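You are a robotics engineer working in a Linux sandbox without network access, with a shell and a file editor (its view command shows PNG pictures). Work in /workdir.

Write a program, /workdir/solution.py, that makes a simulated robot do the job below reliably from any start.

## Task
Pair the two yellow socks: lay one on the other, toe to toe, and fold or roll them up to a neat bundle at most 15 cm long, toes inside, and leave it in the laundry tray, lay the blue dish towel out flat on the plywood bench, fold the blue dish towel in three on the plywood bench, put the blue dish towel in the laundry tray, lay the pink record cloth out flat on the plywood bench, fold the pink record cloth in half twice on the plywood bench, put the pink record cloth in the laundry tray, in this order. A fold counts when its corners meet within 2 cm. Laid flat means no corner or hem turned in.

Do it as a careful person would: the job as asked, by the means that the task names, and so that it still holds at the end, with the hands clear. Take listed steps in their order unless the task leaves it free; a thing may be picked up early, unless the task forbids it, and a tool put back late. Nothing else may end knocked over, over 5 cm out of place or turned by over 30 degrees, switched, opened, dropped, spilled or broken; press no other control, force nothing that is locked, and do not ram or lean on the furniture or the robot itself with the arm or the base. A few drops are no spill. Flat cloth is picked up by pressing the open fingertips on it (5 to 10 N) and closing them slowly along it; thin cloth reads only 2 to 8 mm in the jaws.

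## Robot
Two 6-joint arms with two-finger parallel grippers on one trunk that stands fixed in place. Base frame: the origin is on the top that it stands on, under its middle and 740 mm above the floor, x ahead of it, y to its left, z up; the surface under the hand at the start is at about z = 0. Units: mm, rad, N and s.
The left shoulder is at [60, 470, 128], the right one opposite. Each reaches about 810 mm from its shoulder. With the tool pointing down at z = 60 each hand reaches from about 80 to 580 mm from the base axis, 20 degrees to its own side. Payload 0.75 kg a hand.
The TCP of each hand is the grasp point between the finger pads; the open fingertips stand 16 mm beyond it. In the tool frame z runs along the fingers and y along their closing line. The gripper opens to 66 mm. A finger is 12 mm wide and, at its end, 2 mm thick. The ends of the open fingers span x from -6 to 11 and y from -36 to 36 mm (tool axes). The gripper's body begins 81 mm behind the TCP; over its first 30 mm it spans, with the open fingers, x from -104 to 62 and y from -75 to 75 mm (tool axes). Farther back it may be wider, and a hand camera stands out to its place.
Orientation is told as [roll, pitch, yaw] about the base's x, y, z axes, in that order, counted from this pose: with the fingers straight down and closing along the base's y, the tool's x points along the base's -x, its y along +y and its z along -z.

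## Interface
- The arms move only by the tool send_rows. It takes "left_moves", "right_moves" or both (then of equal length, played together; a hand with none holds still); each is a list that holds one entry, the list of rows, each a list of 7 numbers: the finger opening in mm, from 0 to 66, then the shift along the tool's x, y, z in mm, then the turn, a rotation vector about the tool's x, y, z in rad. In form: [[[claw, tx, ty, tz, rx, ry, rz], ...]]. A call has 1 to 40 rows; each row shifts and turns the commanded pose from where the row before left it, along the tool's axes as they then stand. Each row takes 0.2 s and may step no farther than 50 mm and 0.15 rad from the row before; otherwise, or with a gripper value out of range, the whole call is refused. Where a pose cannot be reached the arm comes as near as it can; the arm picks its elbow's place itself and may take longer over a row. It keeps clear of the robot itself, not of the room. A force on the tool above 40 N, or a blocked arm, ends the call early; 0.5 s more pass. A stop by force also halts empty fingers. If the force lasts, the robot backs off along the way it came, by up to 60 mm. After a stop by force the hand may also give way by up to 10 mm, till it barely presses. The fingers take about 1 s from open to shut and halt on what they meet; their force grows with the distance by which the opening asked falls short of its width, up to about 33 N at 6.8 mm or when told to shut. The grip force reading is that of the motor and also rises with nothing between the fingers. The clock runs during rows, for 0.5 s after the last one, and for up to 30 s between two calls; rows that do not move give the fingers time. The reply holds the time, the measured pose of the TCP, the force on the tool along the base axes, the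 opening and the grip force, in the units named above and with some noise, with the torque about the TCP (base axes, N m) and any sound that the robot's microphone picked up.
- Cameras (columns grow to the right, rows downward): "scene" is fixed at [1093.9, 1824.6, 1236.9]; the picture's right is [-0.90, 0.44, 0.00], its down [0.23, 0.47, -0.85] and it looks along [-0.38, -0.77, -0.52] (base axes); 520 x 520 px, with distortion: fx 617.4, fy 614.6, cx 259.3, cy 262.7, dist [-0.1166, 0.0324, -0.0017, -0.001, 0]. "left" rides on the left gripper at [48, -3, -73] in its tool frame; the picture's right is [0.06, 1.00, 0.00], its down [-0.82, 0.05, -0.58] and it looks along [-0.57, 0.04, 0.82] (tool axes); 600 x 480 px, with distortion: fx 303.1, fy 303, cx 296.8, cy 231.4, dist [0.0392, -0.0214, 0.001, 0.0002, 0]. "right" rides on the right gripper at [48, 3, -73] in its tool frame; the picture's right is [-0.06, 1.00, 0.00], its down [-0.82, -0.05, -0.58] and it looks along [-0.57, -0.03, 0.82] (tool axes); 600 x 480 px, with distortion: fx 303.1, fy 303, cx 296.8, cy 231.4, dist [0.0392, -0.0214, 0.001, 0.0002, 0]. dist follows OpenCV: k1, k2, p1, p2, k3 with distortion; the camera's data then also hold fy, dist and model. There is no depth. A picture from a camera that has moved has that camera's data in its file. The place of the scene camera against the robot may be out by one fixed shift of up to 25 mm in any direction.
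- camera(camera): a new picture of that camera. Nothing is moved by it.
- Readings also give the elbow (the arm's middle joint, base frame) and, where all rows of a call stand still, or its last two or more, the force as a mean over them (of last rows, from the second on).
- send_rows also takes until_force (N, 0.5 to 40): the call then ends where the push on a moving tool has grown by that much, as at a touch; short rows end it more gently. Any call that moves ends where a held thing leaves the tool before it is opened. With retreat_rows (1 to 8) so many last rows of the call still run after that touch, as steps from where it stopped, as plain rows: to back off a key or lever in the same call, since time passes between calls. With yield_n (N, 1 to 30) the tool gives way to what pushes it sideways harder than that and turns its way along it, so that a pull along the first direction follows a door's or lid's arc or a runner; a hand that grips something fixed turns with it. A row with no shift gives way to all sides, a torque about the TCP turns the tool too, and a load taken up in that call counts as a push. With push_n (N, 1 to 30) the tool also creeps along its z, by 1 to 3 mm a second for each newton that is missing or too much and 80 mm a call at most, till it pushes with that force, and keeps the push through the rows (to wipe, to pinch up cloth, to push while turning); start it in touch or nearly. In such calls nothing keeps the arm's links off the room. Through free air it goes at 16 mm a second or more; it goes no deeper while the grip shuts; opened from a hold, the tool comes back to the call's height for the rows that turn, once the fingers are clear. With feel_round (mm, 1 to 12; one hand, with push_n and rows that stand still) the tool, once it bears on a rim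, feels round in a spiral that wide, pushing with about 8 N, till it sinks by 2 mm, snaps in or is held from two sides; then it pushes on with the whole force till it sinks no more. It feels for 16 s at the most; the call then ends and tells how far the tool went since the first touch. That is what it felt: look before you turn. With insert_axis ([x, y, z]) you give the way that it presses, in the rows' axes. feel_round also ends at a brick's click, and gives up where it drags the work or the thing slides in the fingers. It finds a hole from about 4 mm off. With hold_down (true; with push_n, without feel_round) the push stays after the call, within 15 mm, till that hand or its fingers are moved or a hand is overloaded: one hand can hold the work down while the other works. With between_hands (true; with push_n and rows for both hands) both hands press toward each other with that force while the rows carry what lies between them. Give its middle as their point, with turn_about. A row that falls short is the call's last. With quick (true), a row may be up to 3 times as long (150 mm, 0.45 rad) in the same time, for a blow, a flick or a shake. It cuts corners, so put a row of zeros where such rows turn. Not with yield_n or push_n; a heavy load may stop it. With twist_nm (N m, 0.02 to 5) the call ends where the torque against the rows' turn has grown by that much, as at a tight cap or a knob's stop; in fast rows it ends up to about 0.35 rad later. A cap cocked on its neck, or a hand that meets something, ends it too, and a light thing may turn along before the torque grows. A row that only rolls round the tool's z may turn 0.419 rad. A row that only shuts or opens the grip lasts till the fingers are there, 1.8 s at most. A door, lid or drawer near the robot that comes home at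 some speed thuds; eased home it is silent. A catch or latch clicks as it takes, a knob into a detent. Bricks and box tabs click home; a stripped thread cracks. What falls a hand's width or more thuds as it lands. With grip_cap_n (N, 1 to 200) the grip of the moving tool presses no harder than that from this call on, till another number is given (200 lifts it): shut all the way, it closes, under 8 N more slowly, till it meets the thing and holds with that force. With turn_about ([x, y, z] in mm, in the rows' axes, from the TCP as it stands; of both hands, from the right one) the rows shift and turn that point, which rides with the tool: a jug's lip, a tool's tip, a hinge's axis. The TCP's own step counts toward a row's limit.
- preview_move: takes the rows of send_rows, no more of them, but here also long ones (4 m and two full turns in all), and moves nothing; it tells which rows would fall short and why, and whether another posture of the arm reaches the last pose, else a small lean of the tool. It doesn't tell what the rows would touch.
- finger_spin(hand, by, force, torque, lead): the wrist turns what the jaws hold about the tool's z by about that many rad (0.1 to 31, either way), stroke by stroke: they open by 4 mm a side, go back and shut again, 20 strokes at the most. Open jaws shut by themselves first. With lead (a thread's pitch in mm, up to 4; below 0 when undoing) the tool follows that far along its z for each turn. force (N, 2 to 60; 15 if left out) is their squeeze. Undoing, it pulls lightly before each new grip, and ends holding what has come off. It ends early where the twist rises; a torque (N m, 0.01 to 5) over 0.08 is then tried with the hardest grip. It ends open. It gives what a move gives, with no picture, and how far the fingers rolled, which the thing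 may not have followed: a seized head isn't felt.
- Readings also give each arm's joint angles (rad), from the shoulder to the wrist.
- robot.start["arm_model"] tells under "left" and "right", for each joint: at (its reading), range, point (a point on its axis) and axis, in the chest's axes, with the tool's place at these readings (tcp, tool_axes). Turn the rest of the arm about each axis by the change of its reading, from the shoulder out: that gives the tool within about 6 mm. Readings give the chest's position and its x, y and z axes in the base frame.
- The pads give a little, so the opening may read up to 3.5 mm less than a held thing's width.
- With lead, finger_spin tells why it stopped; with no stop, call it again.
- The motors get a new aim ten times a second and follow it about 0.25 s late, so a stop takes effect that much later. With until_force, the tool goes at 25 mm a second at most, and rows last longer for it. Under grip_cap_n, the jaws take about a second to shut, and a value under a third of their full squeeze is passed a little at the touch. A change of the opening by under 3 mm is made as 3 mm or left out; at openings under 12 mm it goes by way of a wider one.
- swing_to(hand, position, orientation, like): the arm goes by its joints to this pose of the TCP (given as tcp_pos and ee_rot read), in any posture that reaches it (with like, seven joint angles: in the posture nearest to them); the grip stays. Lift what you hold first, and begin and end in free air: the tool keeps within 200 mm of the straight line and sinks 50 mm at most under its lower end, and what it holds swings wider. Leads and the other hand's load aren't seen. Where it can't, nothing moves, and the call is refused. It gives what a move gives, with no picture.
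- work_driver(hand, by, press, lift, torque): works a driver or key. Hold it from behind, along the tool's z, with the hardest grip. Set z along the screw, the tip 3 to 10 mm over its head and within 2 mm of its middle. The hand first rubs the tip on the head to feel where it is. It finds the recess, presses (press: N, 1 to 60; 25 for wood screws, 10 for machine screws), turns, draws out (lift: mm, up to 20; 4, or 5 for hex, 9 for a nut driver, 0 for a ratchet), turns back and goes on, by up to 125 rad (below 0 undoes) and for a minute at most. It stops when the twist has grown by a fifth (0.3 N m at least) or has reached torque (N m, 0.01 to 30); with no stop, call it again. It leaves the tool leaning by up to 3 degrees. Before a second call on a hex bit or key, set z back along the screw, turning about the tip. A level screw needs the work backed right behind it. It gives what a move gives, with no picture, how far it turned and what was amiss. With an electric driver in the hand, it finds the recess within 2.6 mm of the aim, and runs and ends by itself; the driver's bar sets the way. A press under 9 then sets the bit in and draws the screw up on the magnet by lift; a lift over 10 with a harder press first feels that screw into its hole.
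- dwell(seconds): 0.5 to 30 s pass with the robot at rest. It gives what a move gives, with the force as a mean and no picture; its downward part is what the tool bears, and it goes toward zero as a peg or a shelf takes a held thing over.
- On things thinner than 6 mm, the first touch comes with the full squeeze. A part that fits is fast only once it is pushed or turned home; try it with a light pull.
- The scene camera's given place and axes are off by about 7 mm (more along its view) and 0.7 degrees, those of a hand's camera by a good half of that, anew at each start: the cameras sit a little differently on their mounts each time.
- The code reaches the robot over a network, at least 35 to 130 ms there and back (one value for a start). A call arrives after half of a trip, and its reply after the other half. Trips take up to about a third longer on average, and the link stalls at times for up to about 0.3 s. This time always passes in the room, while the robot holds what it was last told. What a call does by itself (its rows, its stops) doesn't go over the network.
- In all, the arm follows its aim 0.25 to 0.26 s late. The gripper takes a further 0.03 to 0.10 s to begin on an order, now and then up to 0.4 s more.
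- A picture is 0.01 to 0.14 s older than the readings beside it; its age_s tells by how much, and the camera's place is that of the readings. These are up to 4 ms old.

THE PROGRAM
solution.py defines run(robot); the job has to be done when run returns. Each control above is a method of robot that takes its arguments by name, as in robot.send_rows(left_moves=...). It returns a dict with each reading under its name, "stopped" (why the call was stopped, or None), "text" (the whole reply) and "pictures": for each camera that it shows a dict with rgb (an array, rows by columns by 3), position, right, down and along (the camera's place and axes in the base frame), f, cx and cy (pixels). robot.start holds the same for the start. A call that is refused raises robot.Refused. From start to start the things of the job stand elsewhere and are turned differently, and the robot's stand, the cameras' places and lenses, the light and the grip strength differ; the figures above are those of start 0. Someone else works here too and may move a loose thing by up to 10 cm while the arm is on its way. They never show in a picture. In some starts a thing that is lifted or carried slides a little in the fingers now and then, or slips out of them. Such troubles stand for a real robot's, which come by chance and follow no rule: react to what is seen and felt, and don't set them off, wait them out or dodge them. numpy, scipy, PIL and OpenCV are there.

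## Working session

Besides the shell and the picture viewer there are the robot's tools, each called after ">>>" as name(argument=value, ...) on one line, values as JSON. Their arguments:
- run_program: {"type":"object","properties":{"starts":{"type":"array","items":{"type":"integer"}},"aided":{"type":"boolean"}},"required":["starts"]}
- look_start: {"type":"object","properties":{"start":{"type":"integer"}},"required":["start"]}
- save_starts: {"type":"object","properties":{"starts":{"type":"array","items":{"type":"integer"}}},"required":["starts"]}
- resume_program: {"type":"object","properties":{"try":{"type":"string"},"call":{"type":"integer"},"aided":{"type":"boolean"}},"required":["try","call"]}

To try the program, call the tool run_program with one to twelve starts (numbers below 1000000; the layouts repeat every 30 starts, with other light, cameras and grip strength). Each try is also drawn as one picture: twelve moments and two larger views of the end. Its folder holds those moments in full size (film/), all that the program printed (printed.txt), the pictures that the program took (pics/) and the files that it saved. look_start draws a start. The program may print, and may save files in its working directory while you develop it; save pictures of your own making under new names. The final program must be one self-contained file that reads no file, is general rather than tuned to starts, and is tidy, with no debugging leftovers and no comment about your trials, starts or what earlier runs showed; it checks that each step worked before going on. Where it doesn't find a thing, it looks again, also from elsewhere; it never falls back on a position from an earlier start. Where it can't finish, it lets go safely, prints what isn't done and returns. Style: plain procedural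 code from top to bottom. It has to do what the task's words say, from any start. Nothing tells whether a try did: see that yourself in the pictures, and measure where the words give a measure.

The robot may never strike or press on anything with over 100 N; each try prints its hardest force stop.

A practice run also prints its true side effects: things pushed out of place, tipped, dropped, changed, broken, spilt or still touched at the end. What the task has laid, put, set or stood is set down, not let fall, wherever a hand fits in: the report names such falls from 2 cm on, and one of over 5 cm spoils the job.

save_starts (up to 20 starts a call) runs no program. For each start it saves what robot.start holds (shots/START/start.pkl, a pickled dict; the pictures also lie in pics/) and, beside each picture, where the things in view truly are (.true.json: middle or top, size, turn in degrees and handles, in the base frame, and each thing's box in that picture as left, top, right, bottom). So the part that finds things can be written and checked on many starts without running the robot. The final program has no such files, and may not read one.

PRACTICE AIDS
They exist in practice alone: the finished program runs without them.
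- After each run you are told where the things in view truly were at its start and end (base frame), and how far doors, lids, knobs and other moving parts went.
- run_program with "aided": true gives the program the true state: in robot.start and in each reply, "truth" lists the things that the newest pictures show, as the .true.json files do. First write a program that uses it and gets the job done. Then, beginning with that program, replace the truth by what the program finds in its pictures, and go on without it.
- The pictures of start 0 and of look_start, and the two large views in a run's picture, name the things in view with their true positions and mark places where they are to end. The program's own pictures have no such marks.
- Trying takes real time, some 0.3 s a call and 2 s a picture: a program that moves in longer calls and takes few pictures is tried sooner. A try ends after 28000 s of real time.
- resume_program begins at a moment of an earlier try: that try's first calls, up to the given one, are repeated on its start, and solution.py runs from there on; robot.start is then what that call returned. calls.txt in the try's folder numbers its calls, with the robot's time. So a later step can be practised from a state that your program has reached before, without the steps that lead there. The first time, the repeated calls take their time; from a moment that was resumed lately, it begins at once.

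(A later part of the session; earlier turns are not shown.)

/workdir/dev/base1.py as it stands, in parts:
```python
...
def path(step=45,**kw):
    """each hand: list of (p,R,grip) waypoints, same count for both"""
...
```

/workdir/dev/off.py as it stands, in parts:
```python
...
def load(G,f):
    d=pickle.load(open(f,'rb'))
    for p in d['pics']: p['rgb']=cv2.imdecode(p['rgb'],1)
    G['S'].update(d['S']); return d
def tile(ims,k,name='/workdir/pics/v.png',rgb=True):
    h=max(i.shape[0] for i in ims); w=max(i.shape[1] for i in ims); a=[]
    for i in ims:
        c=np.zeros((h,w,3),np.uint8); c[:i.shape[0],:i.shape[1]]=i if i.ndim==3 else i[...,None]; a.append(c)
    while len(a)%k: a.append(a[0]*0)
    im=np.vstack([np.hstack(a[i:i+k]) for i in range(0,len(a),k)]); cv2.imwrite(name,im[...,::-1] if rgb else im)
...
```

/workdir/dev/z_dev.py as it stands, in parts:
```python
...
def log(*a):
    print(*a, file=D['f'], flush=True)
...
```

View /workdir/pics/v.png

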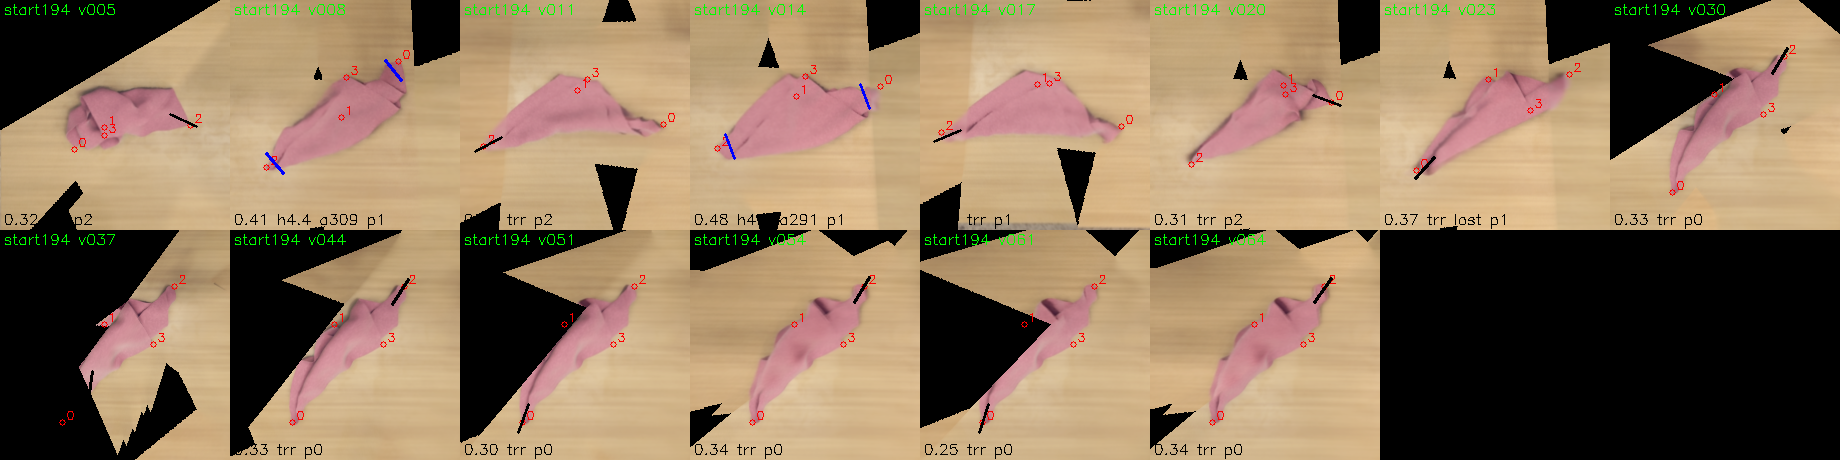

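```bash
cd /workdir/runs; sed -n 238,275p 039_start194/log.txt | cut -c1-330; grep -c blocked 039_start194/log.txt; grep -l blocked 03[0-9]_start*/log.txt
```

```text
[183] cam right
    drift right [0. 0.] 0.96
[184] rows=1 t=263.2 real=985  | r [ 458. -169.   98.] [0.81 0.01 0.  ] lag[2. 2. 8.] Fz=2.9 op=57.9/0.1
[185] rows=1 t=264.0 real=986  | r [ 460. -170.   52.] [ 0.82  0.   -0.  ] lag[4. 1. 9.] Fz=1.9 op=57.9/0.0
[186] rows=4 t=265.4 real=989  | r [ 459. -172.    1.] [0.82 0.01 0.  ] lag[ 8.  2. 10.] Fz=4.6 op=57.9/0.1
[187] rows=2 t=266.3 real=993  | r [ 459. -171.   -0.] [0.82 0.01 0.01] lag[ 8.  3. 13.] Fz=9.9 op=57.9/0.2
[188] rows=13 t=269.5 real=1007  | r [ 428. -144.   18.] [ 0.82 -0.02 -0.02] lag[  5.  -4. -11.] Fz=-4.3 op=1.8/33.2
RES pinch 58 7 0.0 {'right': 'err=[3. 0.] z=-0 F=9.9 -> 1.8/33.2 lean=[0. 0.] roll=0.000'}
[189] rows=25 t=275.7 real=1038 stopped in row 25 (right hand): the arm was blocked; the commanded pose is now the measured one stops so far: 1 stopped in row 25 (right hand): the arm was blocked; the commanded pose is now the measured one | r [341. -39. 202.] [ 0.63 -0.03 -0.05] lag[-96. 150. 177.] Fz=4.4 op=1.8/33.2
[190] rows=7 t=276.5 real=1042  right hand out of reach, approached as far as the arm can: row 1 (row 1: joint 3, 5 at its end (1 is at the shoulder); short by 18.0 mm and 0.052 rad) stops so far: 1 | r [341. -39. 202.] [ 0.63 -0.03 -0.05] lag[-96. 150. 177.] Fz=3.4 op=1.8/33.0
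[191] rows=7 t=277.3 real=1045  right hand out of reach, approached as far as the arm can: row 1 (row 1: joint 3, 5 at its end (1 is at the shoulder); short by 17.0 mm and 0.052 rad) stops so far: 1 | r [341. -39. 203.] [ 0.63 -0.03 -0.05] lag[-96. 150. 177.] Fz=3.5 op=1.8/32.4
[192] rows=7 t=278.0 real=1048  right hand out of reach, approached as far as the arm can: row 1 (row 1: joint 3, 5 at its end (1 is at the shoulder); short by 18.0 mm and 0.052 rad) stops so far: 1 | r [341. -39. 203.] [ 0.63 -0.03 -0.05] lag[-96. 150. 177.] Fz=3.4 op=1.8/32.9
RES lost {'right': '1.8/32.9'}
[193] rows=6 t=278.8 real=1051  right hand out of reach, approached as far as the arm can: row 1 (row 1: joint 3, 5 at its end (1 is at the shoulder); short by 28.0 mm and 0.0 rad) stops so far: 1 | r [341. -39. 203.] [ 0.63 -0.03 -0.05] lag[  0.  -1. 158.] Fz=3.3 op=1.8/33.0
[194] rows=3 t=280.8 real=1059  right hand out of reach, approached as far as the arm can: row 2 (row 2: joint 3, 5 at its end (1 is at the shoulder); short by 19.0 mm and 0.087 rad) stops so far: 1 | r [341. -37. 208.] [ 0.63 -0.02 -0.03] lag[  4.   3. -54.] Fz=-1.4 op=49.6/0.1
[195] rows=3 t=281.9 real=1060  right hand out of reach, approached as far as the arm can: row 2 (row 2: joint 3, 5 at its end (1 is at the shoulder); short by 22.0 mm and 0.105 rad) stops so far: 1 | r [341. -38. 212.] [ 0.63 -0.01 -0.03] lag[  3.   2. -50.] Fz=-6.1 op=49.6/0.0
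[196] rows=3 t=282.9 real=1062  right hand out of reach, approached as far as the arm can: row 2 (row 2: joint 3, 5 at its end (1 is at the shoulder); short by 19.0 mm and 0.087 rad) stops so far: 1 | r [341. -39. 216.] [ 0.63 -0.01 -0.02] lag[  3.   1. -46.] Fz=-3.4 op=49.6/0.2
[197] rows=5 t=284.1 real=1064  right hand out of reach, approached as far as the arm can: row 1 (row 1: joint 3, 5 at its end (1 is at the shoulder); short by 75.0 mm and 0.227 rad) stops so far: 1 | l [293. 353. 279.] [-0.62  0.01 -0.05] lag[-80. 233. -57.] Fz=-4.3 op=65.9/0.0 | r [340. -40. 227.] [ 0.63  0.   -0.  ] lag[ -27.
[198] rows=5 t=284.9 real=1065  right hand out of reach, approached as far as the arm can: row 1 (row 1: joint 3, 5 at its end (1 is at the shoulder); short by 77.0 mm and 0.227 rad) stops so far: 1 | l [311. 292. 293.] [-0.86  0.03 -0.08] lag[-62. 176. -44.] Fz=-4.4 op=65.9/0.1 | r [340. -40. 225.] [ 0.63 -0.   -0.01] lag[ -26.
[199] rows=14 t=285.9 real=1067  right hand out of reach, approached as far as the arm can: row 1 (row 1: joint 3, 5 at its end (1 is at the shoulder); short by 46.0 mm and 0.035 rad) stops so far: 1 | l [310. 304. 290.] [-0.8   0.02 -0.07] lag[-63. 187. -47.] Fz=3.8 op=65.9/0.0 | r [340. -40. 225.] [ 0.63 -0.   -0.01] lag[ -26.
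[200] rows=14 t=286.6 real=1068  right hand out of reach, approached as far as the arm can: row 1 (row 1: joint 3, 5 at its end (1 is at the shoulder); short by 46.0 mm and 0.035 rad) stops so far: 1 | l [306. 319. 288.] [-0.75  0.02 -0.07] lag[-67. 202. -48.] Fz=2.6 op=65.9/0.1 | r [340. -40. 225.] [ 0.63 -0.   -0.01] lag[ -26.
RES travel failed {'left': array([370.  , 105.  , 340.  ,  -1.57,   0.08,  -0.17]), 'right': array([ 370.  , -325.  ,  340.  ,    1.57,    0.08,    0.17])}
[201] cam left
[202] cam right
[203] rows=3 t=288.2 real=1073  right hand out of reach, approached as far as the arm can: row 1 (row 1: joint 3, 5 at its end (1 is at the shoulder); short by 75.0 mm and 0.262 rad) stops so far: 1 | l [287. 380. 274.] [-0.53  0.01 -0.04] lag[ 15. -56.  14.] Fz=2.5 op=65.9/0.1 | r [339. -42. 233.] [0.64 0.01 0.01] lag[121.  30.
[204] rows=3 t=289.0 real=1074  right hand out of reach, approached as far as the arm can: row 1 (row 1: joint 3, 5 at its end (1 is at the shoulder); short by 71.0 mm and 0.262 rad) stops so far: 1 | l [278. 409. 266.] [-0.42  0.   -0.02] lag[  7. -29.   6.] Fz=3.9 op=65.9/0.0 | r [340. -41. 232.] [0.65 0.01 0.01] lag[122.  30.
[205] rows=14 t=289.7 real=1075  right hand out of reach, approached as far as the arm can: row 1 (row 1: joint 3, 5 at its end (1 is at the shoulder); short by 48.0 mm and 0.035 rad) stops so far: 1 | l [277. 413. 266.] [-0.4   0.01 -0.02] lag[  6. -25.   6.] Fz=2.9 op=65.9/0.2 | r [340. -41. 232.] [0.65 0.01 0.01] lag[122.  30
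[206] rows=14 t=290.5 real=1076  right hand out of reach, approached as far as the arm can: row 1 (row 1: joint 3, 5 at its end (1 is at the shoulder); short by 43.0 mm and 0.035 rad) stops so far: 1 | l [277. 417. 266.] [-0.39  0.   -0.02] lag[  6. -21.   6.] Fz=3.6 op=65.9/0.0 | r [340. -42. 233.] [0.65 0.01 0.01] lag[122.  30
RES travel failed {'right': array([219.47, -72.29, 320.  ,   1.19,   0.  ,   0.  ]), 'left': array([270. , 440. , 260. ,  -0.3,   0. ,   0. ])}
[207] cam right
[208] rows=3 t=291.5 real=1079  right hand out of reach, approached as far as the arm can: row 1 (row 1: joint 3, 5 at its end (1 is at the shoulder); short by 78.0 mm and 0.262 rad) stops so far: 1 | r [340. -41. 230.] [0.65 0.01 0.  ] lag[122.  32. -89.] Fz=-4.7 op=61.6/0.1
[209] rows=3 t=292.3 real=1080  right hand out of reach, approached as far as the arm can: row 1 (row 1: joint 3, 5 at its end (1 is at the shoulder); short by 73.0 mm and 0.262 rad) stops so far: 1 | r [338. -41. 234.] [0.67 0.01 0.01] lag[121.  32. -86.] Fz=-2.5 op=61.6/0.1
[210] rows=14 t=293.0 real=1082  right hand out of reach, approached as far as the arm can: row 1 (row 1: joint 3, 5 at its end (1 is at the shoulder); short by 45.0 mm and 0.035 rad) stops so far: 1 | l [276. 419. 264.] [-0.38  0.   -0.01] lag[  5. -20.   5.] Fz=3.2 op=65.9/0.0 | r [338. -41. 234.] [0.67 0.01 0.01] lag[120.  32
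[211] rows=14 t=293.8 real=1084  right hand out of reach, approached as far as the arm can: row 1 (row 1: joint 3, 5 at its end (1 is at the shoulder); short by 42.0 mm and 0.052 rad) stops so far: 1 | l [277. 422. 264.] [-0.37 -0.   -0.01] lag[  6. -17.   4.] Fz=2.2 op=65.9/0.1 | r [339. -39. 227.] [ 0.67 -0.   -0.  ] lag[121. 
RES travel failed {'right': array([219.6 , -73.39, 320.  ,   1.19,   0.  ,   0.  ])}
[212] cam right
[213] rows=3 t=294.8 real=1087  right hand out of reach, approached as far as the arm can: row 1 (row 1: joint 3, 5 at its end (1 is at the shoulder); short by 77.0 mm and 0.244 rad) stops so far: 1 | r [338. -40. 231.] [0.67 0.01 0.  ] lag[119.  35. -88.] Fz=0.0 op=61.6/0.1
[214] rows=3 t=295.6 real=1088  right hand out of reach, approached as far as the arm can: row 1 (row 1: joint 3, 5 at its end (1 is at the shoulder); short by 72.0 mm and 0.244 rad) stops so far: 1 | r [336. -40. 237.] [0.68 0.01 0.02] lag[118.  35. -82.] Fz=3.0 op=61.6/0.0
1
039_start194/log.txt
```

```bash
cd /workdir/dev; python3 fv.py 039 196:pink:0:500 202:pink:0:500 
```

```text
(no output)
```

View /workdir/pics/v.png

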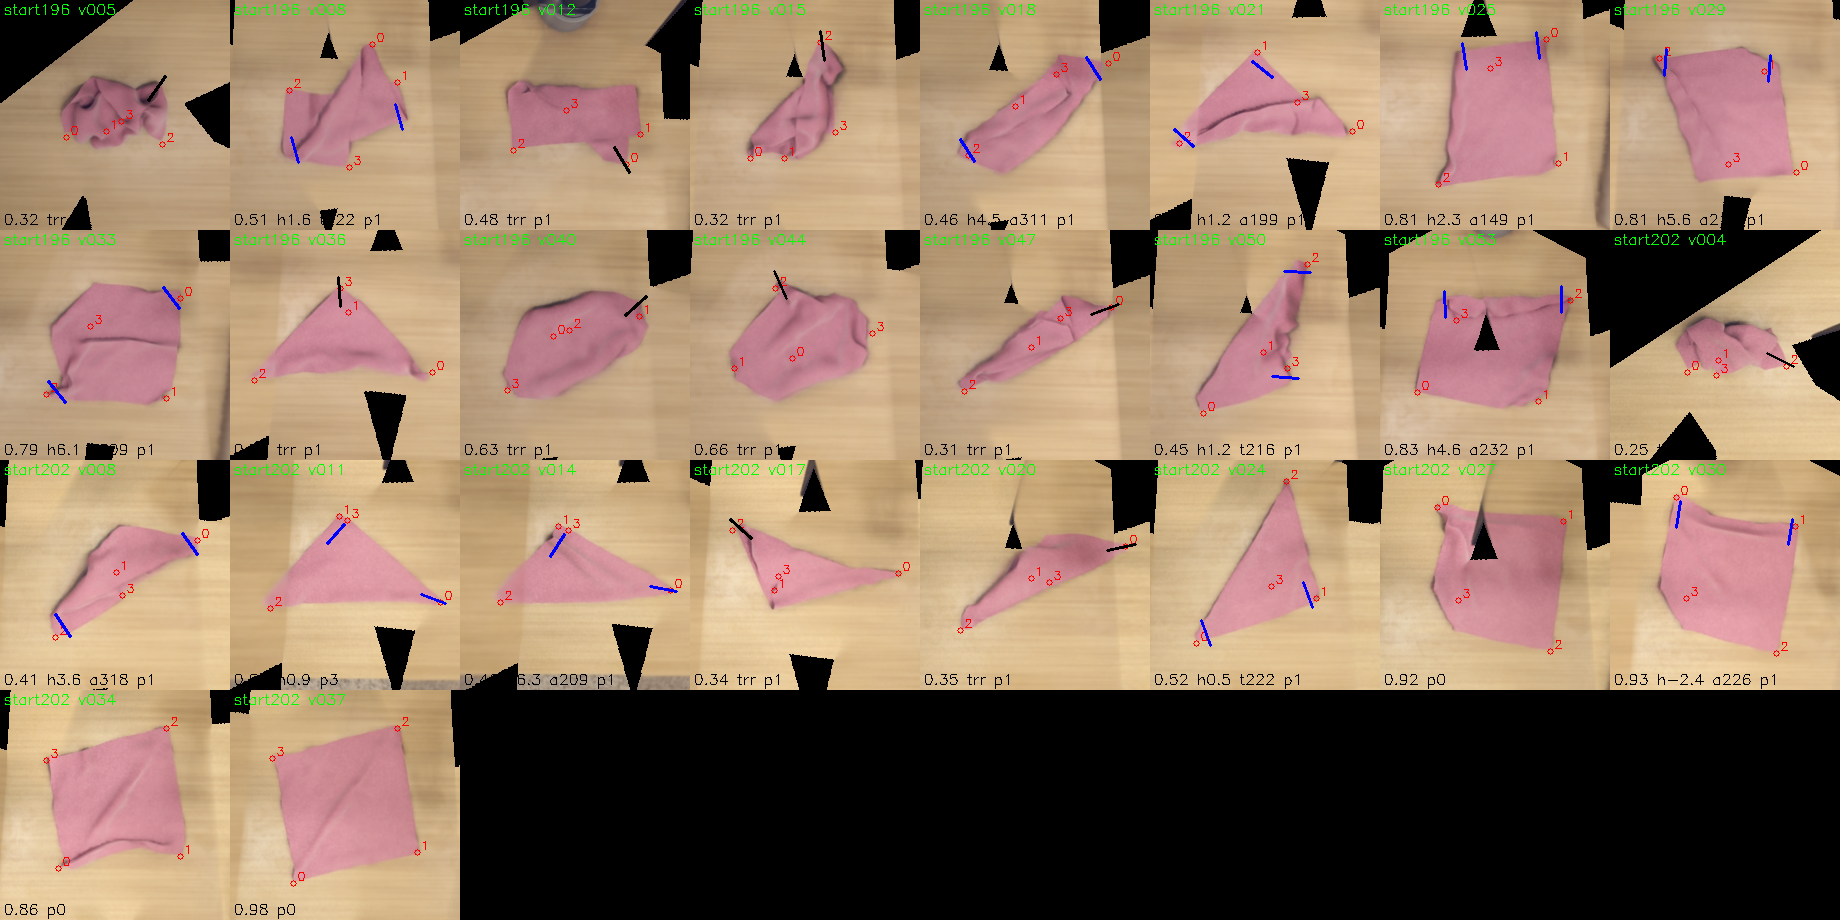

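```bash
cd /workdir/runs/039_start194; ls | head -30; sed -n 186,192p calls.txt | cut -c1-200; python3 - <<'E'
import pickle,glob,numpy as np
np.set_printoptions(precision=2,suppress=True)
for f in sorted(glob.glob('v02[2-9]*.pkl')):
    d=pickle.load(open(f,'rb'))
    for p in d['pics']: print(f,p['hand'],p['q'])
d=pickle.load(open('/workdir/shots/0/start.pkl','rb')) if glob.glob('/workdir/shots/0/start.pkl') else None
if d: print(d['arm_model']['right']['range'])
E
sed -n 228,238p log.txt | cut -c1-250
```

```text
calls.txt
film
film.png
log.txt
pics
printed.txt
solution.py
v001_survey.pkl
v002_look.pkl
v003_look.pkl
v004_look.pkl
v005_find.pkl
v006_look.pkl
v007_look.pkl
v008_find.pkl
v009_look.pkl
v010_look.pkl
v011_find.pkl
v012_look.pkl
v013_look.pkl
v014_find.pkl
v015_look.pkl
v016_look.pkl
v017_find.pkl
v018_look.pkl
v019_look.pkl
v020_find.pkl
v021_look.pkl
v022_look.pkl
v023_find.pkl
186 265.4 s send_rows
187 266.3 s send_rows
188 269.5 s send_rows
189 275.7 s send_rows
190 276.5 s send_rows
191 277.3 s send_rows
192 278.0 s send_rows
v022_look.pkl left [-0.8   0.43  0.54 -0.17  1.97  0.66]
v022_look.pkl right [ 0.36 -0.07  1.24  0.15  1.84 -1.14]
v023_find.pkl left [-0.8   0.43  0.54 -0.17  1.97  0.66]
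v023_find.pkl right [ 0.36 -0.07  1.24  0.15  1.84 -1.14]
v024_look.pkl right [ 0.7   0.5   0.94  0.02  1.69 -0.1 ]
v025_look.pkl left [-0.47 -0.23  1.57 -0.15  1.81  0.19]
v025_look.pkl right [0.99 0.89 0.07 0.01 2.19 0.37]
v026_look.pkl right [0.99 0.73 0.37 0.01 2.03 0.36]
v027_look.pkl right [0.99 0.88 0.08 0.01 2.18 0.34]
v028_look.pkl right [1.   0.88 0.04 0.01 2.2  0.33]
v029_look.pkl right [1.   0.88 0.05 0.01 2.19 0.33]
[[-3.05433, 3.05433], [-1.81514, 1.22173], [0.0, 0.0], [0.03491, 3.10669], [-3.05433, 3.05433], [-1.8326, 2.19911], [-3.05433, 3.05433]]
RES pinch 58 10 0.0 {'right': 'err=[ 1. -4.] z=-2 F=12.3 -> 1.8/3.4 lean=[-0.01 -0.04] roll=0.000'}
[177] rows=25 t=256.1 real=973  | r [ 444. -187.   36.] [0.64 0.01 0.01] lag[ 7.  2. 11.] Fz=2.8 op=0.3/32.6
[178] rows=3 t=257.9 real=976  | r [ 438. -191.   77.] [ 0.64 -0.02 -0.01] lag[ 2. -2. -9.] Fz=-3.8 op=49.8/0.0
[179] rows=6 t=259.8 real=978  | l [371. 105. 339.] [-1.57  0.13 -0.24] lag[ 1. -0. -0.] Fz=-7.7 op=65.9/0.1 | r [ 372. -324.  335.] [1.57 0.07 0.16] lag[ 2.  1. -5.] Fz=-3.9 op=65.9/0.0
[180] cam left
[181] cam right
RES flatten 6 share 0.37 view 23 t 259.8 [[459, -188, 28], [278, -45, 18], [268, 118, 1], [339, 41, 14]] open 0.35 top 28.0 size None
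RES doubled False
RES trail right (array([ 434.64, -151.13]), array([-0.73,  0.68])) [ 442.77 -197.03]
[182] rows=5 t=261.8 real=982  | l [268. 434. 258.] [-0.31 -0.   -0.02] lag[-3. -5. -1.] Fz=2.8 op=65.9/0.1 | r [ 436. -151.  181.] [ 0.82 -0.   -0.  ] lag[ 2. -0.  2.] Fz=-4.7 op=65.9/0.0
[183] cam right
```

```bash
cd /workdir/dev; cat f2.py rv.py; python3 f2.py 039; python3 tl.py 039 183,186,188,190,191,199,200,201,202,203 | cut -c1-200 | grep -v "gripped\|closeup\|scooped\|flat t\|skew"
```

```text
"""f2.py RUN: first folds of the pink cloth, corner by corner"""
import re,glob,sys,numpy as np,ast
def cs(l):
    m=re.search(r'view (\d+) t (\S+) (\[\[.*?\]\]) open (\S+) top (\S+)',l); return m and (np.array(ast.literal_eval(m.group(3))),m.group(1))
for R in sys.argv[1:]:
  for d in sorted(glob.glob('/workdir/runs/%s_start*'%R),key=lambda d:int(d.split('start')[1])):
    L=[l for l in open(d+'/log.txt') if l.startswith('RES')]; lay=''; flat=None; laid=None; st=0
    for l in L:
        w=l.split()
        if w[1]=='lay': lay=w[2]; st=0
        if w[1]=='flatten': flat=cs(l); st+=1
        if w[1]=='skew': flat=cs(l)
        if w[1]=='laid': laid=cs(l)
        if w[1]=='size' and flat and 'off' in l:
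            c0=flat[0]; c,v=cs(l); v0=flat[1]; flat=None
            if max(np.linalg.norm(a-b) for a in c0 for b in c0)>420: continue
            off=ast.literal_eval(re.search(r'off (\[\[.*?\]\])',l).group(1)); m=c0.mean(0); o=[]
            for far in (0,1):
                for left in (0,1):
                    i=[k for k in range(4) if (c0[k,0]>m[0])==far and (c0[k,1]>m[1])==left][0]
                    o.append('%s%s z%-2d->%-9s z%-2d'%('top bot'.split()[far],'RL'[left],c0[i,2],str(off[i]).replace(' ',''),c[i,2]))
            print(d[-12:].replace('_start',':'),'v%s-%s'%(v0,v),lay[:3],st,' | '.join(o))
"""rv.py colour half RUN_startS:view,... : raw first picture crop + mosaic round the thing"""
import sys,glob,pickle; sys.path.insert(0,'/workdir/dev')
import mos; from off import *
name=sys.argv[1]; h=float(sys.argv[2]); ims=[]
for a in sys.argv[4:]:
    run,sel=a.split(':')
    for v in sel.split(','):
        f=glob.glob(f'/workdir/runs/{run}/v{int(v):03d}*.pkl')[0]
        c=[t for n,v in pickle.load(open(f,"rb"))["truth"].items() if name in n for t in v][0]["centre"]
        ims.append(mos.one(f,name,int(sys.argv[3]),[max(c[0]-h,-38),max(c[1]-h,-598),c[0]+h,c[1]+h]))
tile(ims,min(len(ims),max(1,1900//ims[0].shape[1])))
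039:183 v20-23 awa 1 topR z1 ->[-52,-14] z1  | topL z1 ->[-101,20] z2  | botR z12->[25,14]   z1  | botL z11->[-85,84]  z1 
039:183 v43-46 tow 2 topR z8 ->[9,0]     z17 | topL z10->[5,-3]    z11 | botR z18->[5,0]     z1  | botL z5 ->[0,-4]    z1 
039:186 v18-21 tow 1 topR z6 ->[11,10]   z9  | topL z1 ->[13,-1]   z3  | botR z1 ->[12,0]    z1  | botL z1 ->[9,-14]   z1 
039:188 v29-32 tow 1 topR z7 ->[-4,-5]   z7  | topL z11->[7,-22]   z11 | botR z5 ->[-2,8]    z5  | botL z9 ->[27,-7]   z1 
039:190 v36-39 awa 2 topR z1 ->[0,8]     z1  | topL z5 ->[7,-1]    z6  | botR z11->[18,-3]   z1  | botL z19->[23,-26]  z1 
039:191 v22-25 awa 2 topR z13->[-1,5]    z3  | topL z1 ->[7,-11]   z3  | botR z24->[51,55]   z1  | botL z13->[10,-8]   z1 
039:199 v26-29 awa 2 topR z1 ->[12,-2]   z1  | topL z15->[9,-14]   z17 | botR z2 ->[2,5]     z1  | botL z11->[9,-1]    z1 
039:200 v16-19 tow 1 topR z17->[12,8]    z16 | topL z9 ->[6,2]     z7  | botR z10->[6,5]     z1  | botL z4 ->[8,-4]    z3 
039:201 v14-17 tow 1 topR z10->[3,0]     z10 | topL z10->[0,-6]    z13 | botR z1 ->[2,6]     z1  | botL z1 ->[0,0]     z2 
039:202 v40-43 awa 2 topR z3 ->[2,2]     z6  | topL z3 ->[8,-3]    z6  | botR z1 ->[4,-4]    z5  | botL z7 ->[9,-6]    z1 
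039:203 v20-23 awa 1 topR z9 ->[3,6]     z17 | topL z11->[0,-20]   z14 | botR z9 ->[-2,12]   z3  | botL z3 ->[20,-2]   z3 

== start183
    pulled 10 -3
    fold | v21 t240 [[441,154,11],[235,128,1],[306,-125,1],[442,-101,12]] top 43
    size [194.12 2886] fill 0.73 | v23 t256 [[332,133,1],[316,69,2],[389,-181,1],[273,-105,1]] top 29
    pulled 10 -1
    fold | v44 t406 [[435,166,5],[230,155,10],[245,-112,8],[448,-90,17]] top 42
    size [130. 272.] fill 0.99 | v46 t422 pairs [-4,0] [5,1] z [1, 11, 17, 1] top 17
    overhang -551 [ 1. -7.] [08 1. ] | v50 t447 pairs [4,0] [0,12] z [1, 11, -15, -21] top 11
    overhang -551 [ 2. -7.] [07 1. ] | v53 t457 pairs [5,0] [0,13] z [1, 11, -14, -21] top 11
    overhang -551 [ 2. -6.] [07 1. ] | v56 t467 pairs [5,0] [1,13] z [1, 11, -11, -19] top 11
    overhang -551 [ 3. -4.] [07 1. ] | v59 t478 pairs [5,0] [1,12] z [1, 11, -8, -18] top 11
    fold | v59 t478 pairs [5,0] [1,12] z [1, 11, -8, -18] top 11
    over [-6. 0.] depth 34 | v59 t489 pairs [5,0] [1,-34] z [1, 11, 84, 93] top 93
    size [132.82 134.7 ] edge | v61 t496 SPREAD 20 [[-3,6,1],[-1,6,6],[0,-2,5],[5,-12,26]] top 26
    crashed SystemError: time cap

== start186
    pulled 8 -2
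    fold | v19 t181 [[439,-135,1],[475,111,1],[265,150,1],[251,-114,6]] top 39
    size [1311 2702] fill 0.97 | v21 t195 pairs [-1,10] [4,13] z [1, 1, 3, 9] top 18
    overhang -551 [17. 2.] [-0.24 0.97] | v24 t217 pairs [-3,2] [1,12] z [-28, 1, 4, -15] top 20
    overhang -551 [-1. -1.] [-06 1. ] | v26 t225 pairs [-2,2] [3,12] z [-25, 1, 4, -12] top 19
    fold | v26 t225 pairs [-2,2] [3,12] z [-25, 1, 4, -12] top 19
    over [ 2. -2.] depth 23 | v26 t235 pairs [3,12] [-4,34] z [100, 1, 4, 87] top 103
    size [135.68 136.38] edge | v28 t242 SPREAD 20 [[-6,4,14],[2,-13,1],[6,2,2],[-1,7,8]] top 24
    size pack | v31 t255 SPREAD 20 [[-6,5,12],[1,-13,1],[7,1,2],[0,7,8]] top 24
    size before N | v36 t271 SPREAD 19 [[5,6,10],[-12,0,1],[1,-6,2],[7,1,7]] top 26
    size after N [134. 144.] 0.92 | v40 t288 SPREAD 21 [[-2,13,1],[-9,-7,1],[4,-5,2],[9,0,6]] top 33
    size before L | v43 t302 SPREAD 20 [[-13,-3,1],[6,-9,1],[6,3,2],[1,8,7]] top 33
    size after L [133. 219.] 0.96 | v47 t325 pairs [10,5] [-1,22] z [3, 1, 1, 4] top 21
    done p 325.6

== start188
    fold | v30 t303 [[394,196,8],[214,144,11],[270,-108,7],[463,-52,4]] top 48
    size [132.54 270.21] fill 0.96 | v32 t319 pairs [2,13] [-20,-15] z [1, 11, 7, 5] top 16
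    overhang -549 [-10. 4.] [09 1. ] | v36 t344 pairs [0,13] [-22,-16] z [1, 9, 8, 3] top 16
    fold | v36 t344 pairs [0,13] [-22,-16] z [1, 9, 8, 3] top 16
    over [ 2. -2.] depth 30 | v36 t355 pairs [-21,-14] [-5,-30] z [1, 9, 85, 85] top 90
    size [134.32 140.62] edge | v38 t362 SPREAD 41 [[14,16,1],[-5,4,8],[-1,0,7],[-9,-18,10]] top 23
    size pack | v41 t376 SPREAD 41 [[12,16,1],[-5,3,7],[-2,-1,6],[-7,-20,9]] top 21
    size before F | v46 t393 SPREAD 42 [[-15,15,1],[-4,-4,5],[1,-2,5],[20,-8,7]] top 22
    size after F [131. 139.] 0.95 | v50 t412 SPREAD 28 [[-10,0,1],[-4,-6,9],[-4,6,6],[18,-1,8]] top 28
    size before L | v53 t427 SPREAD 28 [[-1,10,1],[-7,3,9],[6,6,6],[3,-18,9]] top 25
    size after L [132. 134.] 0.97 | v57 t446 SPREAD 15 [[1,1,1],[-7,-2,8],[6,6,6],[0,-5,13]] top 17
    size before N | v60 t461 SPREAD 16 [[0,1,1],[-6,5,5],[8,-2,3],[-4,-3,11]] top 16
    size after N [142. 182.] 0.80 | v67 t491 pairs [12,17] [38,5] z [36, 5, 5, 17] top 75
    done p 491.7

== start190
    fold | v37 t336 [[256,165,5],[452,123,19],[406,-119,15],[222,-93,1]] top 41
    size [131.74 269.17] fill 0.98 | v39 t352 pairs [-18,11] [16,-25] z [6, 1, 1, 1] top 17
    overhang -549 [1. 0.] [-07 1. ] | v44 t378 pairs [-20,-5] [18,-22] z [6, 1, -31, -19] top 17
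    fold | v44 t378 pairs [-20,-5] [18,-22] z [6, 1, -31, -19] top 17
    over [-2. -2.] depth 20 | v44 t388 SPREAD 91 [[-12,46,6],[5,25,1],[15,-41,83],[-7,-31,97]] top 101
    size [136.2 136.28] edge | v46 t395 SPREAD 42 [[-10,-3,1],[7,-25,1],[8,14,16],[-5,15,5]] top 22
    size pack | v49 t408 SPREAD 42 [[-9,-2,1],[6,-25,1],[8,12,17],[-4,16,5]] top 21
    size before L | v54 t422 SPREAD 42 [[-10,-2,1],[6,-25,1],[7,12,17],[-4,16,5]] top 20
    size after L [133. 208.] 0.97 | v58 t443 pairs [-15,-7] [8,-41] z [1, 1, 17, 6] top 23
    done p 443.1

== start191
    pulled 11 0
    fold | v23 t189 [[513,138,11],[510,-115,23],[311,-122,7],[316,139,1]] top 50
    size [130. 276.] fill 0.98 | v25 t206 [[328,106,1],[369,-104,1],[317,-154,3],[325,103,3]] top 18
    overhang -549 [-24. 3.] [0.49 0.87] | v29 t231 pairs [0,-2] [-2,-3] z [1, 1, 7, 4] top 20
    overhang -549 [ -2. -10.] [0.16 0.99] | v33 t243 pairs [1,-3] [-1,-3] z [1, -2, 8, 4] top 20
    overhang -549 [-1. -3.] [0.1 1. ] | v36 t254 pairs [1,-2] [-1,-2] z [1, 1, 8, 5] top 20
    fold | v36 t254 pairs [1,-2] [-1,-2] z [1, 1, 8, 5] top 20
    over [6. 4.] depth 35 | v36 t265 pairs [-1,-3] [-2,38] z [1, 87, 75, 4] top 87
    size [135.41 148.12] edge | v38 t272 SPREAD 47 [[5,18,1],[-3,-27,29],[-6,-10,3],[5,19,4]] top 29
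    size pack | v41 t286 SPREAD 47 [[1,19,1],[3,-28,30],[-4,-11,3],[2,19,4]] top 30
    size before N | v46 t304 SPREAD 48 [[19,3,1],[-27,-7,30],[-11,4,3],[20,2,4]] top 30
    size after N [142. 147.] 0.95 | v50 t324 SPREAD 48 [[20,-5,1],[-27,6,26],[-14,3,2],[20,-3,3]] top 27
    size before F | v53 t343 SPREAD 52 [[22,-2,1],[-30,-4,31],[-15,3,2],[22,1,3]] top 31
    size after F [147. 223.] 0.71 | v57 t363 pairs [1,0] [5,-12] z [1, 17, 1, 3] top 30
    done p 363.9

== start199
    fold | v27 t258 [[216,-105,1],[426,-116,2],[448,142,11],[239,157,15]] top 34
    size [130.4 269.67] fill 0.97 | v29 t274 pairs [-10,7] [0,-13] z [1, 1, 1, 17] top 17
    overhang -549 [31. -1.] [-0.32 0.95] | v32 t296 pairs [6,-15] [-18,3] z [-23, -24, 1, 18] top 18
    overhang -549 [2. 4.] [-09 1. ] | v35 t307 pairs [4,-13] [-15,8] z [-11, -9, 1, 17] top 17
    fold | v35 t307 pairs [4,-13] [-15,8] z [-11, -9, 1, 17] top 17
    over [-10. -2.] depth 20 | v35 t318 SPREAD 87 [[10,-37,99],[-3,-41,91],[-5,46,1],[-1,33,18]] top 99
    size [134.52 135.79] edge | v37 t326 SPREAD 22 [[9,12,7],[-3,-7,15],[-4,1,1],[-3,-7,13]] top 25
    size pack | v40 t339 SPREAD 22 [[9,11,6],[-4,-7,14],[-3,2,1],[-2,-7,12]] top 25
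    size before N | v45 t358 SPREAD 22 [[12,-8,7],[-8,2,15],[1,5,1],[-7,2,13]] top 25
    size after N [136. 138.] 0.95 | v49 t382 SPREAD 34 [[16,-7,12],[-15,8,9],[4,1,1],[-3,-2,12]] top 22
    size before L | v52 t397 SPREAD 34 [[9,14,13],[-10,-14,12],[0,5,1],[2,-3,14]] top 21
    size after L [132. 201.] 0.96 | v56 t421 pairs [3,4] [-14,-16] z [6, 10, 1, 1] top 26
    done p 421.7

== start200
    fold | v17 t185 diag 13 sides [207, 208, 259, 263] z [9, 3, 9, 17] top 38
    size [128. 268.] fill 0.99 | v19 t199 pairs [2,-6] [6,3] z [7, 3, 1, 16] top 22
    overhang -553 [47. 6.] [-0.56 0.83] | v23 t221 pairs [0,0] [4,-2] z [7, 3, -12, 7] top 22
    overhang -553 [ 0. -2.] [-0.11 0.99] | v25 t230 pairs [2,-4] [1,-5] z [8, 3, -20, -3] top 23
    overhang -553 [-2. -2.] [-05 1. ] | v27 t238 pairs [2,-3] [2,-4] z [8, 3, -14, 3] top 23
    fold | v27 t238 pairs [2,-3] [2,-4] z [8, 3, -14, 3] top 23
    over [4. 2.] depth 24 | v27 t249 SPREAD 90 [[-5,40,8],[-3,36,3],[1,-50,102],[7,-24,83]] top 102
    size [132.48 133.13] edge | v29 t255 SPREAD 9 [[-3,-1,2],[0,-5,1],[1,3,17],[2,4,2]] top 17
    size pack | v32 t268 SPREAD 9 [[-3,-1,2],[-1,-5,1],[1,2,17],[1,4,2]] top 17
    size before F | v37 t284 SPREAD 7 [[0,-2,2],[4,0,1],[-1,0,17],[-3,0,2]] top 17
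    size after F [150. 184.] 0.77 | v41 t302 SPREAD 85 [[19,-38,8],[23,-35,3],[-19,36,14],[-22,37,3]] top 27
    done p 302.6

== start201
    fold | v15 t176 [[257,-108,9],[461,-101,1],[462,159,1],[254,155,10]] top 41
    size [130.94 264.66] fill 0.99 | v17 t190 pairs [0,-6] [-1,6] z [10, 1, 2, 13] top 13
    overhang -555 [-36. 17.] [0.68 0.73] | v21 t214 pairs [1,3] [-2,-4] z [10, 1, 2, 12] top 12
    overhang -555 [-3. 2.] [0.11 0.99] | v24 t224 pairs [0,-5] [0,8] z [-9, -12, 2, 12] top 12
    overhang -555 [-3. -1.] [05 1. ] | v27 t234 pairs [1,-6] [-1,7] z [-22, -23, 2, 12] top 12
    fold | v27 t234 pairs [1,-6] [-1,7] z [-22, -23, 2, 12] top 12
    over [-2. -2.] depth 28 | v27 t245 pairs [2,-5] [7,-19] z [99, 92, 2, 12] top 99
    size [135.12 136.82] edge | v29 t251 SPREAD 15 [[5,8,2],[0,-1,7],[-4,-3,1],[-3,-5,5]] top 18
    size pack | v32 t265 SPREAD 14 [[4,8,2],[0,-1,6],[-3,-3,1],[-2,-5,4]] top 18
    size before L | v37 t280 SPREAD 14 [[4,8,2],[1,-1,6],[-2,-3,1],[-2,-5,4]] top 18
    size after L [135. 137.] 0.97 | v41 t304 SPREAD 17 [[4,9,1],[1,4,4],[-3,-7,1],[0,-5,2]] top 18
    size before F | v44 t318 SPREAD 17 [[-9,4,1],[-4,1,4],[6,-4,1],[5,-1,2]] top 19
    size after F [161. 185.] 0.73 | v48 t337 pairs [-4,4] [7,-1] z [3, 4, 3, 11] top 22
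    done p 337.1

== start202
    pulled 15 0
    fold | v41 t392 [[486,-105,1],[432,153,7],[226,113,3],[282,-141,5]] top 44
    size [132. 268.79] fill 0.99 | v43 t408 pairs [-1,3] [-2,6] z [5, 1, 6, 6] top 9
    overhang -551 [-7. 2.] [-02 1. ] | v46 t430 pairs [0,3] [-2,5] z [-14, 1, 6, -9] top 10
    fold | v46 t430 pairs [0,3] [-2,5] z [-14, 1, 6, -9] top 10
    over [ 0. -2.] depth 24 | v46 t441 SPREAD 81 [[-1,-44,99],[-3,34,1],[-3,37,6],[7,-27,75]] top 99
    size [132.3 134.27] edge | v48 t448 SPREAD 4 [[1,2,5],[-1,-2,1],[-1,1,1],[1,0,4]] top 15
    size pack | v51 t461 SPREAD 4 [[2,1,5],[-1,-2,1],[0,1,1],[1,-1,4]] top 14
    size before N | v56 t479 SPREAD 4 [[0,-2,5],[-2,2,1],[1,1,1],[-1,0,4]] top 13
    size after N [131. 139.] 0.99 | v60 t498 SPREAD 6 [[0,2,3],[-1,-2,1],[2,-3,2],[-1,2,2]] top 17
    crashed SystemError: time cap

== start203
    pulled 10 -4
    fold | v21 t222 [[269,-123,11],[464,-100,8],[426,158,1],[252,131,11]] top 45
    size [133.23 278.53] fill 0.96 | v23 t237 pairs [-5,6] [-20,-18] z [17, 3, 3, 14] top 19
    overhang -553 [-2. -2.] [09 1. ] | v27 t261 pairs [-3,8] [-17,-20] z [-2, -5, 3, 14] top 18
    fold | v27 t261 pairs [-3,8] [-17,-20] z [-2, -5, 3, 14] top 18
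    over [-2. -2.] depth 34 | v27 t272 pairs [-9,-17] [-17,-20] z [82, 84, 3, 14] top 89
    size [136.5 142.48] edge | v29 t278 SPREAD 35 [[1,-2,12],[-7,-13,14],[11,17,3],[-7,0,12]] top 29
    size pack | v32 t292 SPREAD 35 [[2,-2,12],[-6,-14,14],[10,17,3],[-6,-2,12]] top 28
    size before F | v37 t309 SPREAD 36 [[2,2,12],[14,-7,12],[-18,10,3],[0,-6,12]] top 25
    size after F [137. 142.] 0.93 | v41 t329 SPREAD 37 [[2,2,12],[15,-8,12],[-17,11,3],[0,-5,12]] top 30
    size before N | v44 t347 SPREAD 33 [[-1,-2,11],[-14,3,12],[18,-6,4],[-2,4,13]] top 30
    size after N [144. 145.] 0.90 | v48 t366 SPREAD 57 [[-6,7,7],[-21,11,11],[26,-22,3],[0,3,10]] top 28
    size before L | v51 t380 SPREAD 67 [[-6,-1,11],[-22,-22,3],[29,21,3],[1,1,13]] top 21
    size after L [135. 146.] 0.91 | v57 t414 SPREAD 50 [[-6,-1,15],[-16,-17,5],[22,16,10],[-1,2,16]] top 33
    done p 414.2
```

```bash
cd /workdir/dev; cat off.py | head -40; cat > cu.py <<'E'
import sys,glob,re,pickle; sys.path.insert(0,'/workdir/dev')
from off import *
ims=[]
for d in sorted(glob.glob('/workdir/runs/039_start*')):
    for l in open(d+'/log.txt'):
        if l.startswith('RES closeup'):
            v=int(re.search(r'view (\d+)',l).group(1))
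            for k in (v-1,v):
                x=pickle.load(open(glob.glob(f'{d}/v{k:03d}*.pkl')[0],'rb')); im=cv2.imdecode(x['pics'][0]['rgb'],1)[:,:,::-1].copy()
                im=im[:300,100:480].copy(); cv2.putText(im,d[-3:],(3,14),0,0.5,(0,0,255),1); ims.append(im)
tile(ims,5)
E
python3 cu.py
```

```text
"""offline helpers: load the parts and saved pictures"""
import pickle,glob,cv2,numpy as np,os
def parts(*names):
    G={'trace_move':lambda*a:0,'trace_snap':lambda*a:0,'log':print,'show':lambda*a,**k:0}
    for n in names: exec(compile(open(f'/workdir/dev/{n}.py').read(),n,'exec'),G)
    return G
def load(G,f):
    d=pickle.load(open(f,'rb'))
    for p in d['pics']: p['rgb']=cv2.imdecode(p['rgb'],1)
    G['S'].update(d['S']); return d
def tile(ims,k,name='/workdir/pics/v.png',rgb=True):
    h=max(i.shape[0] for i in ims); w=max(i.shape[1] for i in ims); a=[]
    for i in ims:
        c=np.zeros((h,w,3),np.uint8); c[:i.shape[0],:i.shape[1]]=i if i.ndim==3 else i[...,None]; a.append(c)
    while len(a)%k: a.append(a[0]*0)
    im=np.vstack([np.hstack(a[i:i+k]) for i in range(0,len(a),k)]); cv2.imwrite(name,im[...,::-1] if rgb else im)
def mosaic(G,pics,z=2.):
    t=0;w=0
    for p in pics:
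        rgb,wt=G['warped'](p,z); t=t+rgb*wt[...,None]; w=w+wt
    return np.ascontiguousarray(np.clip(t/(w[...,None]+1e-12),0,255).astype(np.uint8))
def px(G,p,k=1): 
    q=((np.asarray(p)[...,:2]-G['ORIGIN'])/G['CELL']+0.5)*k-0.5; return np.round(q[...,::-1]).astype(np.int32)
def free(G):
    f=np.full((480,600),255,np.uint8)
    for o in G['FINGER_OUTLINES']: cv2.fillPoly(f,[np.array(o)],0)
    G['S']['free']=dict(left=f,right=f)
```

View /workdir/pics/v.png

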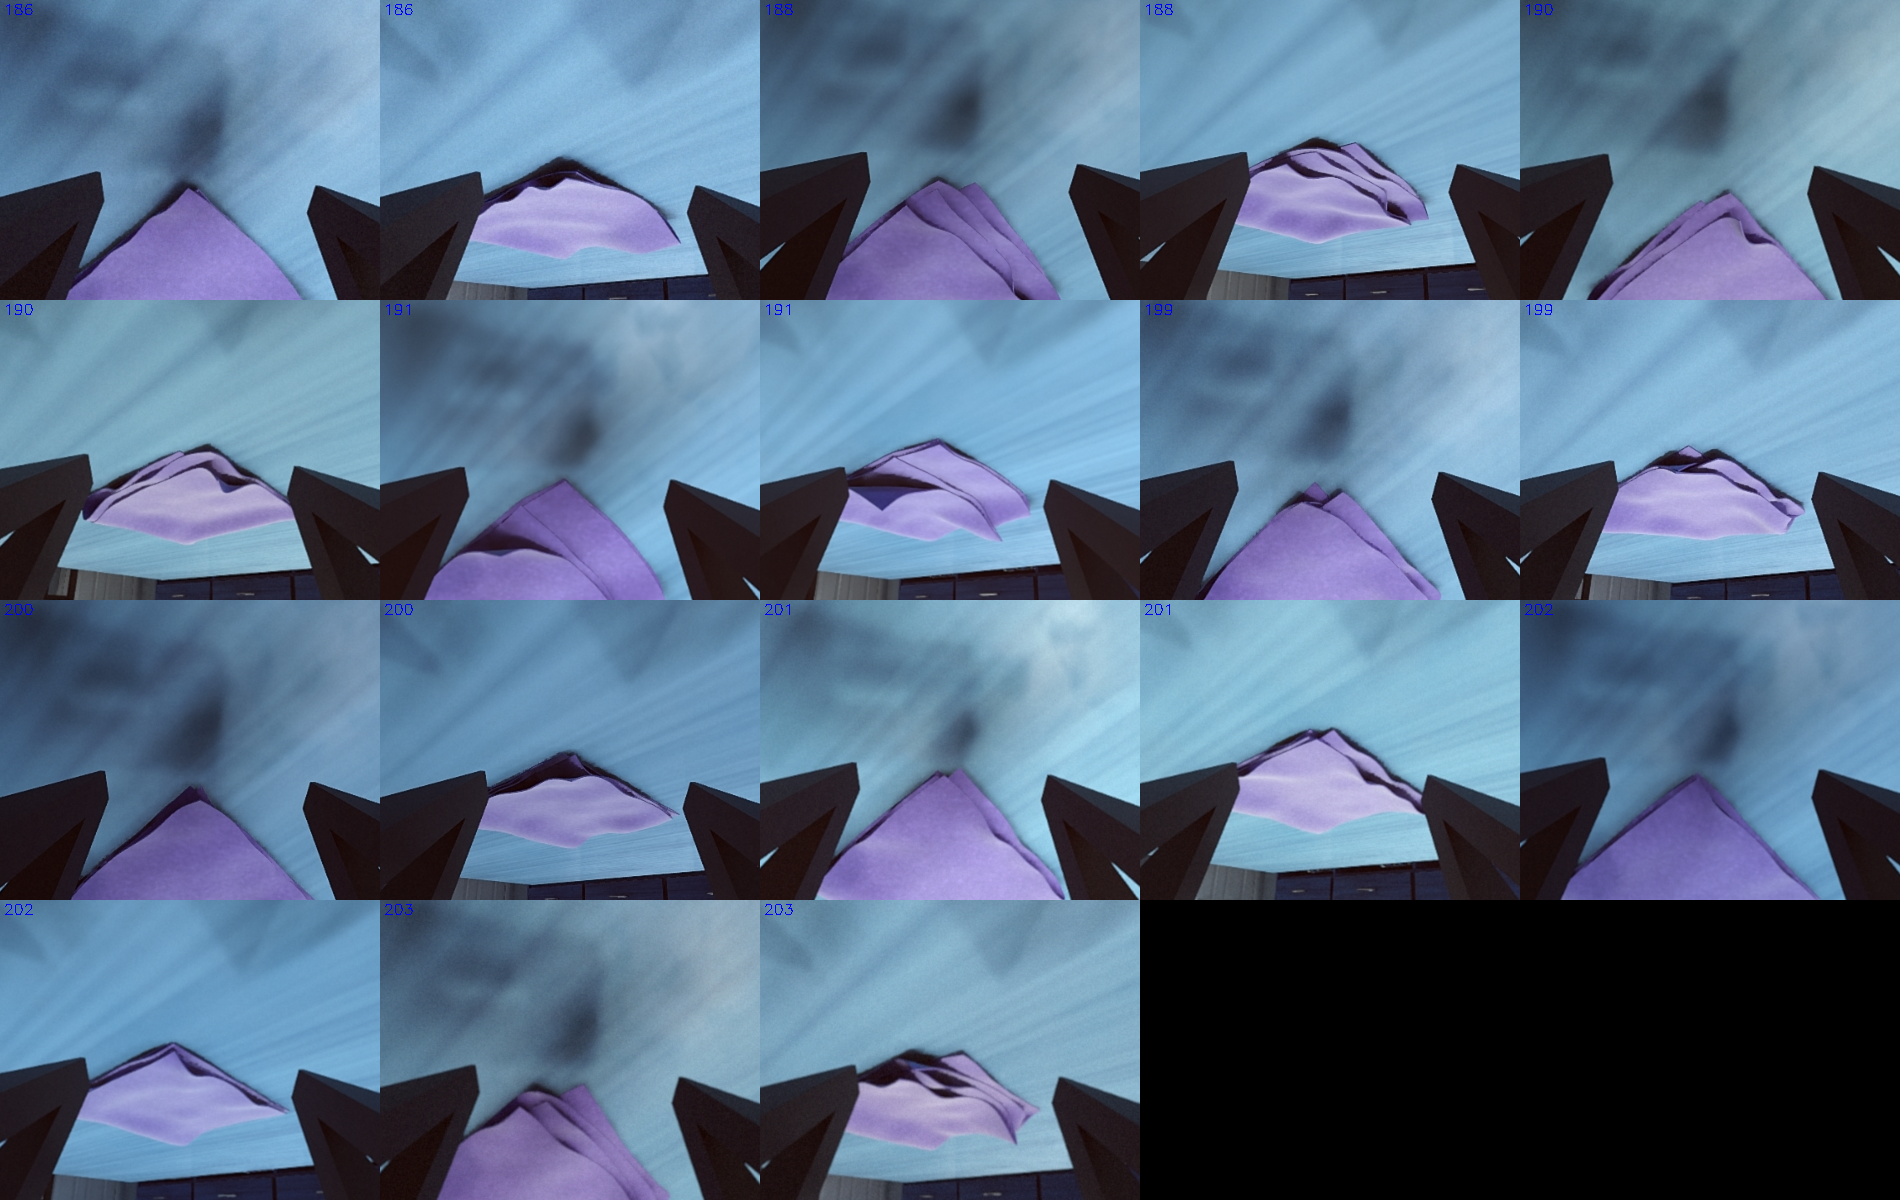

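```bash
cd /workdir/dev; python3 rv.py pink 170 2 039_start188:29,32 039_start190:36,39 039_start203:20,23 039_start191:22,25 039_start186:18,21 039_start199:26,29 039_start201:14,17 039_start202:40,43 039_start200:16,19 039_start183:20,23; for s in 188 190 203 191; do grep -h "RES skew\|RES flat?" /workdir/runs/039_start$s/log.txt | tail -3 | cut -c1-170; done
```

```text
RES flat? [[255.0, 253.0], [264.0, 253.0]] 9.3 []
RES skew -3 view 29 t 293.1 [[402, 188, 9], [159, 138, 11], [200, -116, 7], [451, -67, 5]] open 0.97 top 13.0 size None
RES flat? [[254.0, 258.0], [258.0, 253.0]] 17.2 [[421.0, 109.0]]
RES flat? [[256.0, 257.0], [260.0, 250.0]] 13.1 []
RES skew -3 view 36 t 327.8 [[211, 175, 5], [452, 132, 19], [420, -115, 11], [169, -79, 1]] open 0.96 top 19.0 size None
RES flat? [[253.0, 261.0], [263.0, 261.0]] 9.0 []
RES skew -14 view 17 t 200.9 [[217, -136, 10], [464, -109, 12], [450, 149, 3], [193, 115, 12]] open 0.97 top 14.0 size None
RES skew -3 view 20 t 214.4 [[208, -131, 9], [465, -112, 9], [449, 150, 3], [187, 124, 11]] open 1.0 top 13.0 size None
RES flat? [[264.0, 250.0], [270.0, 252.0]] 13.6 []
RES skew -16 view 19 t 164.4 [[502, 127, 12], [502, -116, 23], [251, -129, 13], [264, 132, 1]] open 0.94 top 23.0 size None
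RES skew -7 view 22 t 179.2 [[504, 129, 13], [504, -118, 24], [248, -124, 13], [258, 136, 1]] open 0.97 top 24.0 size None
```

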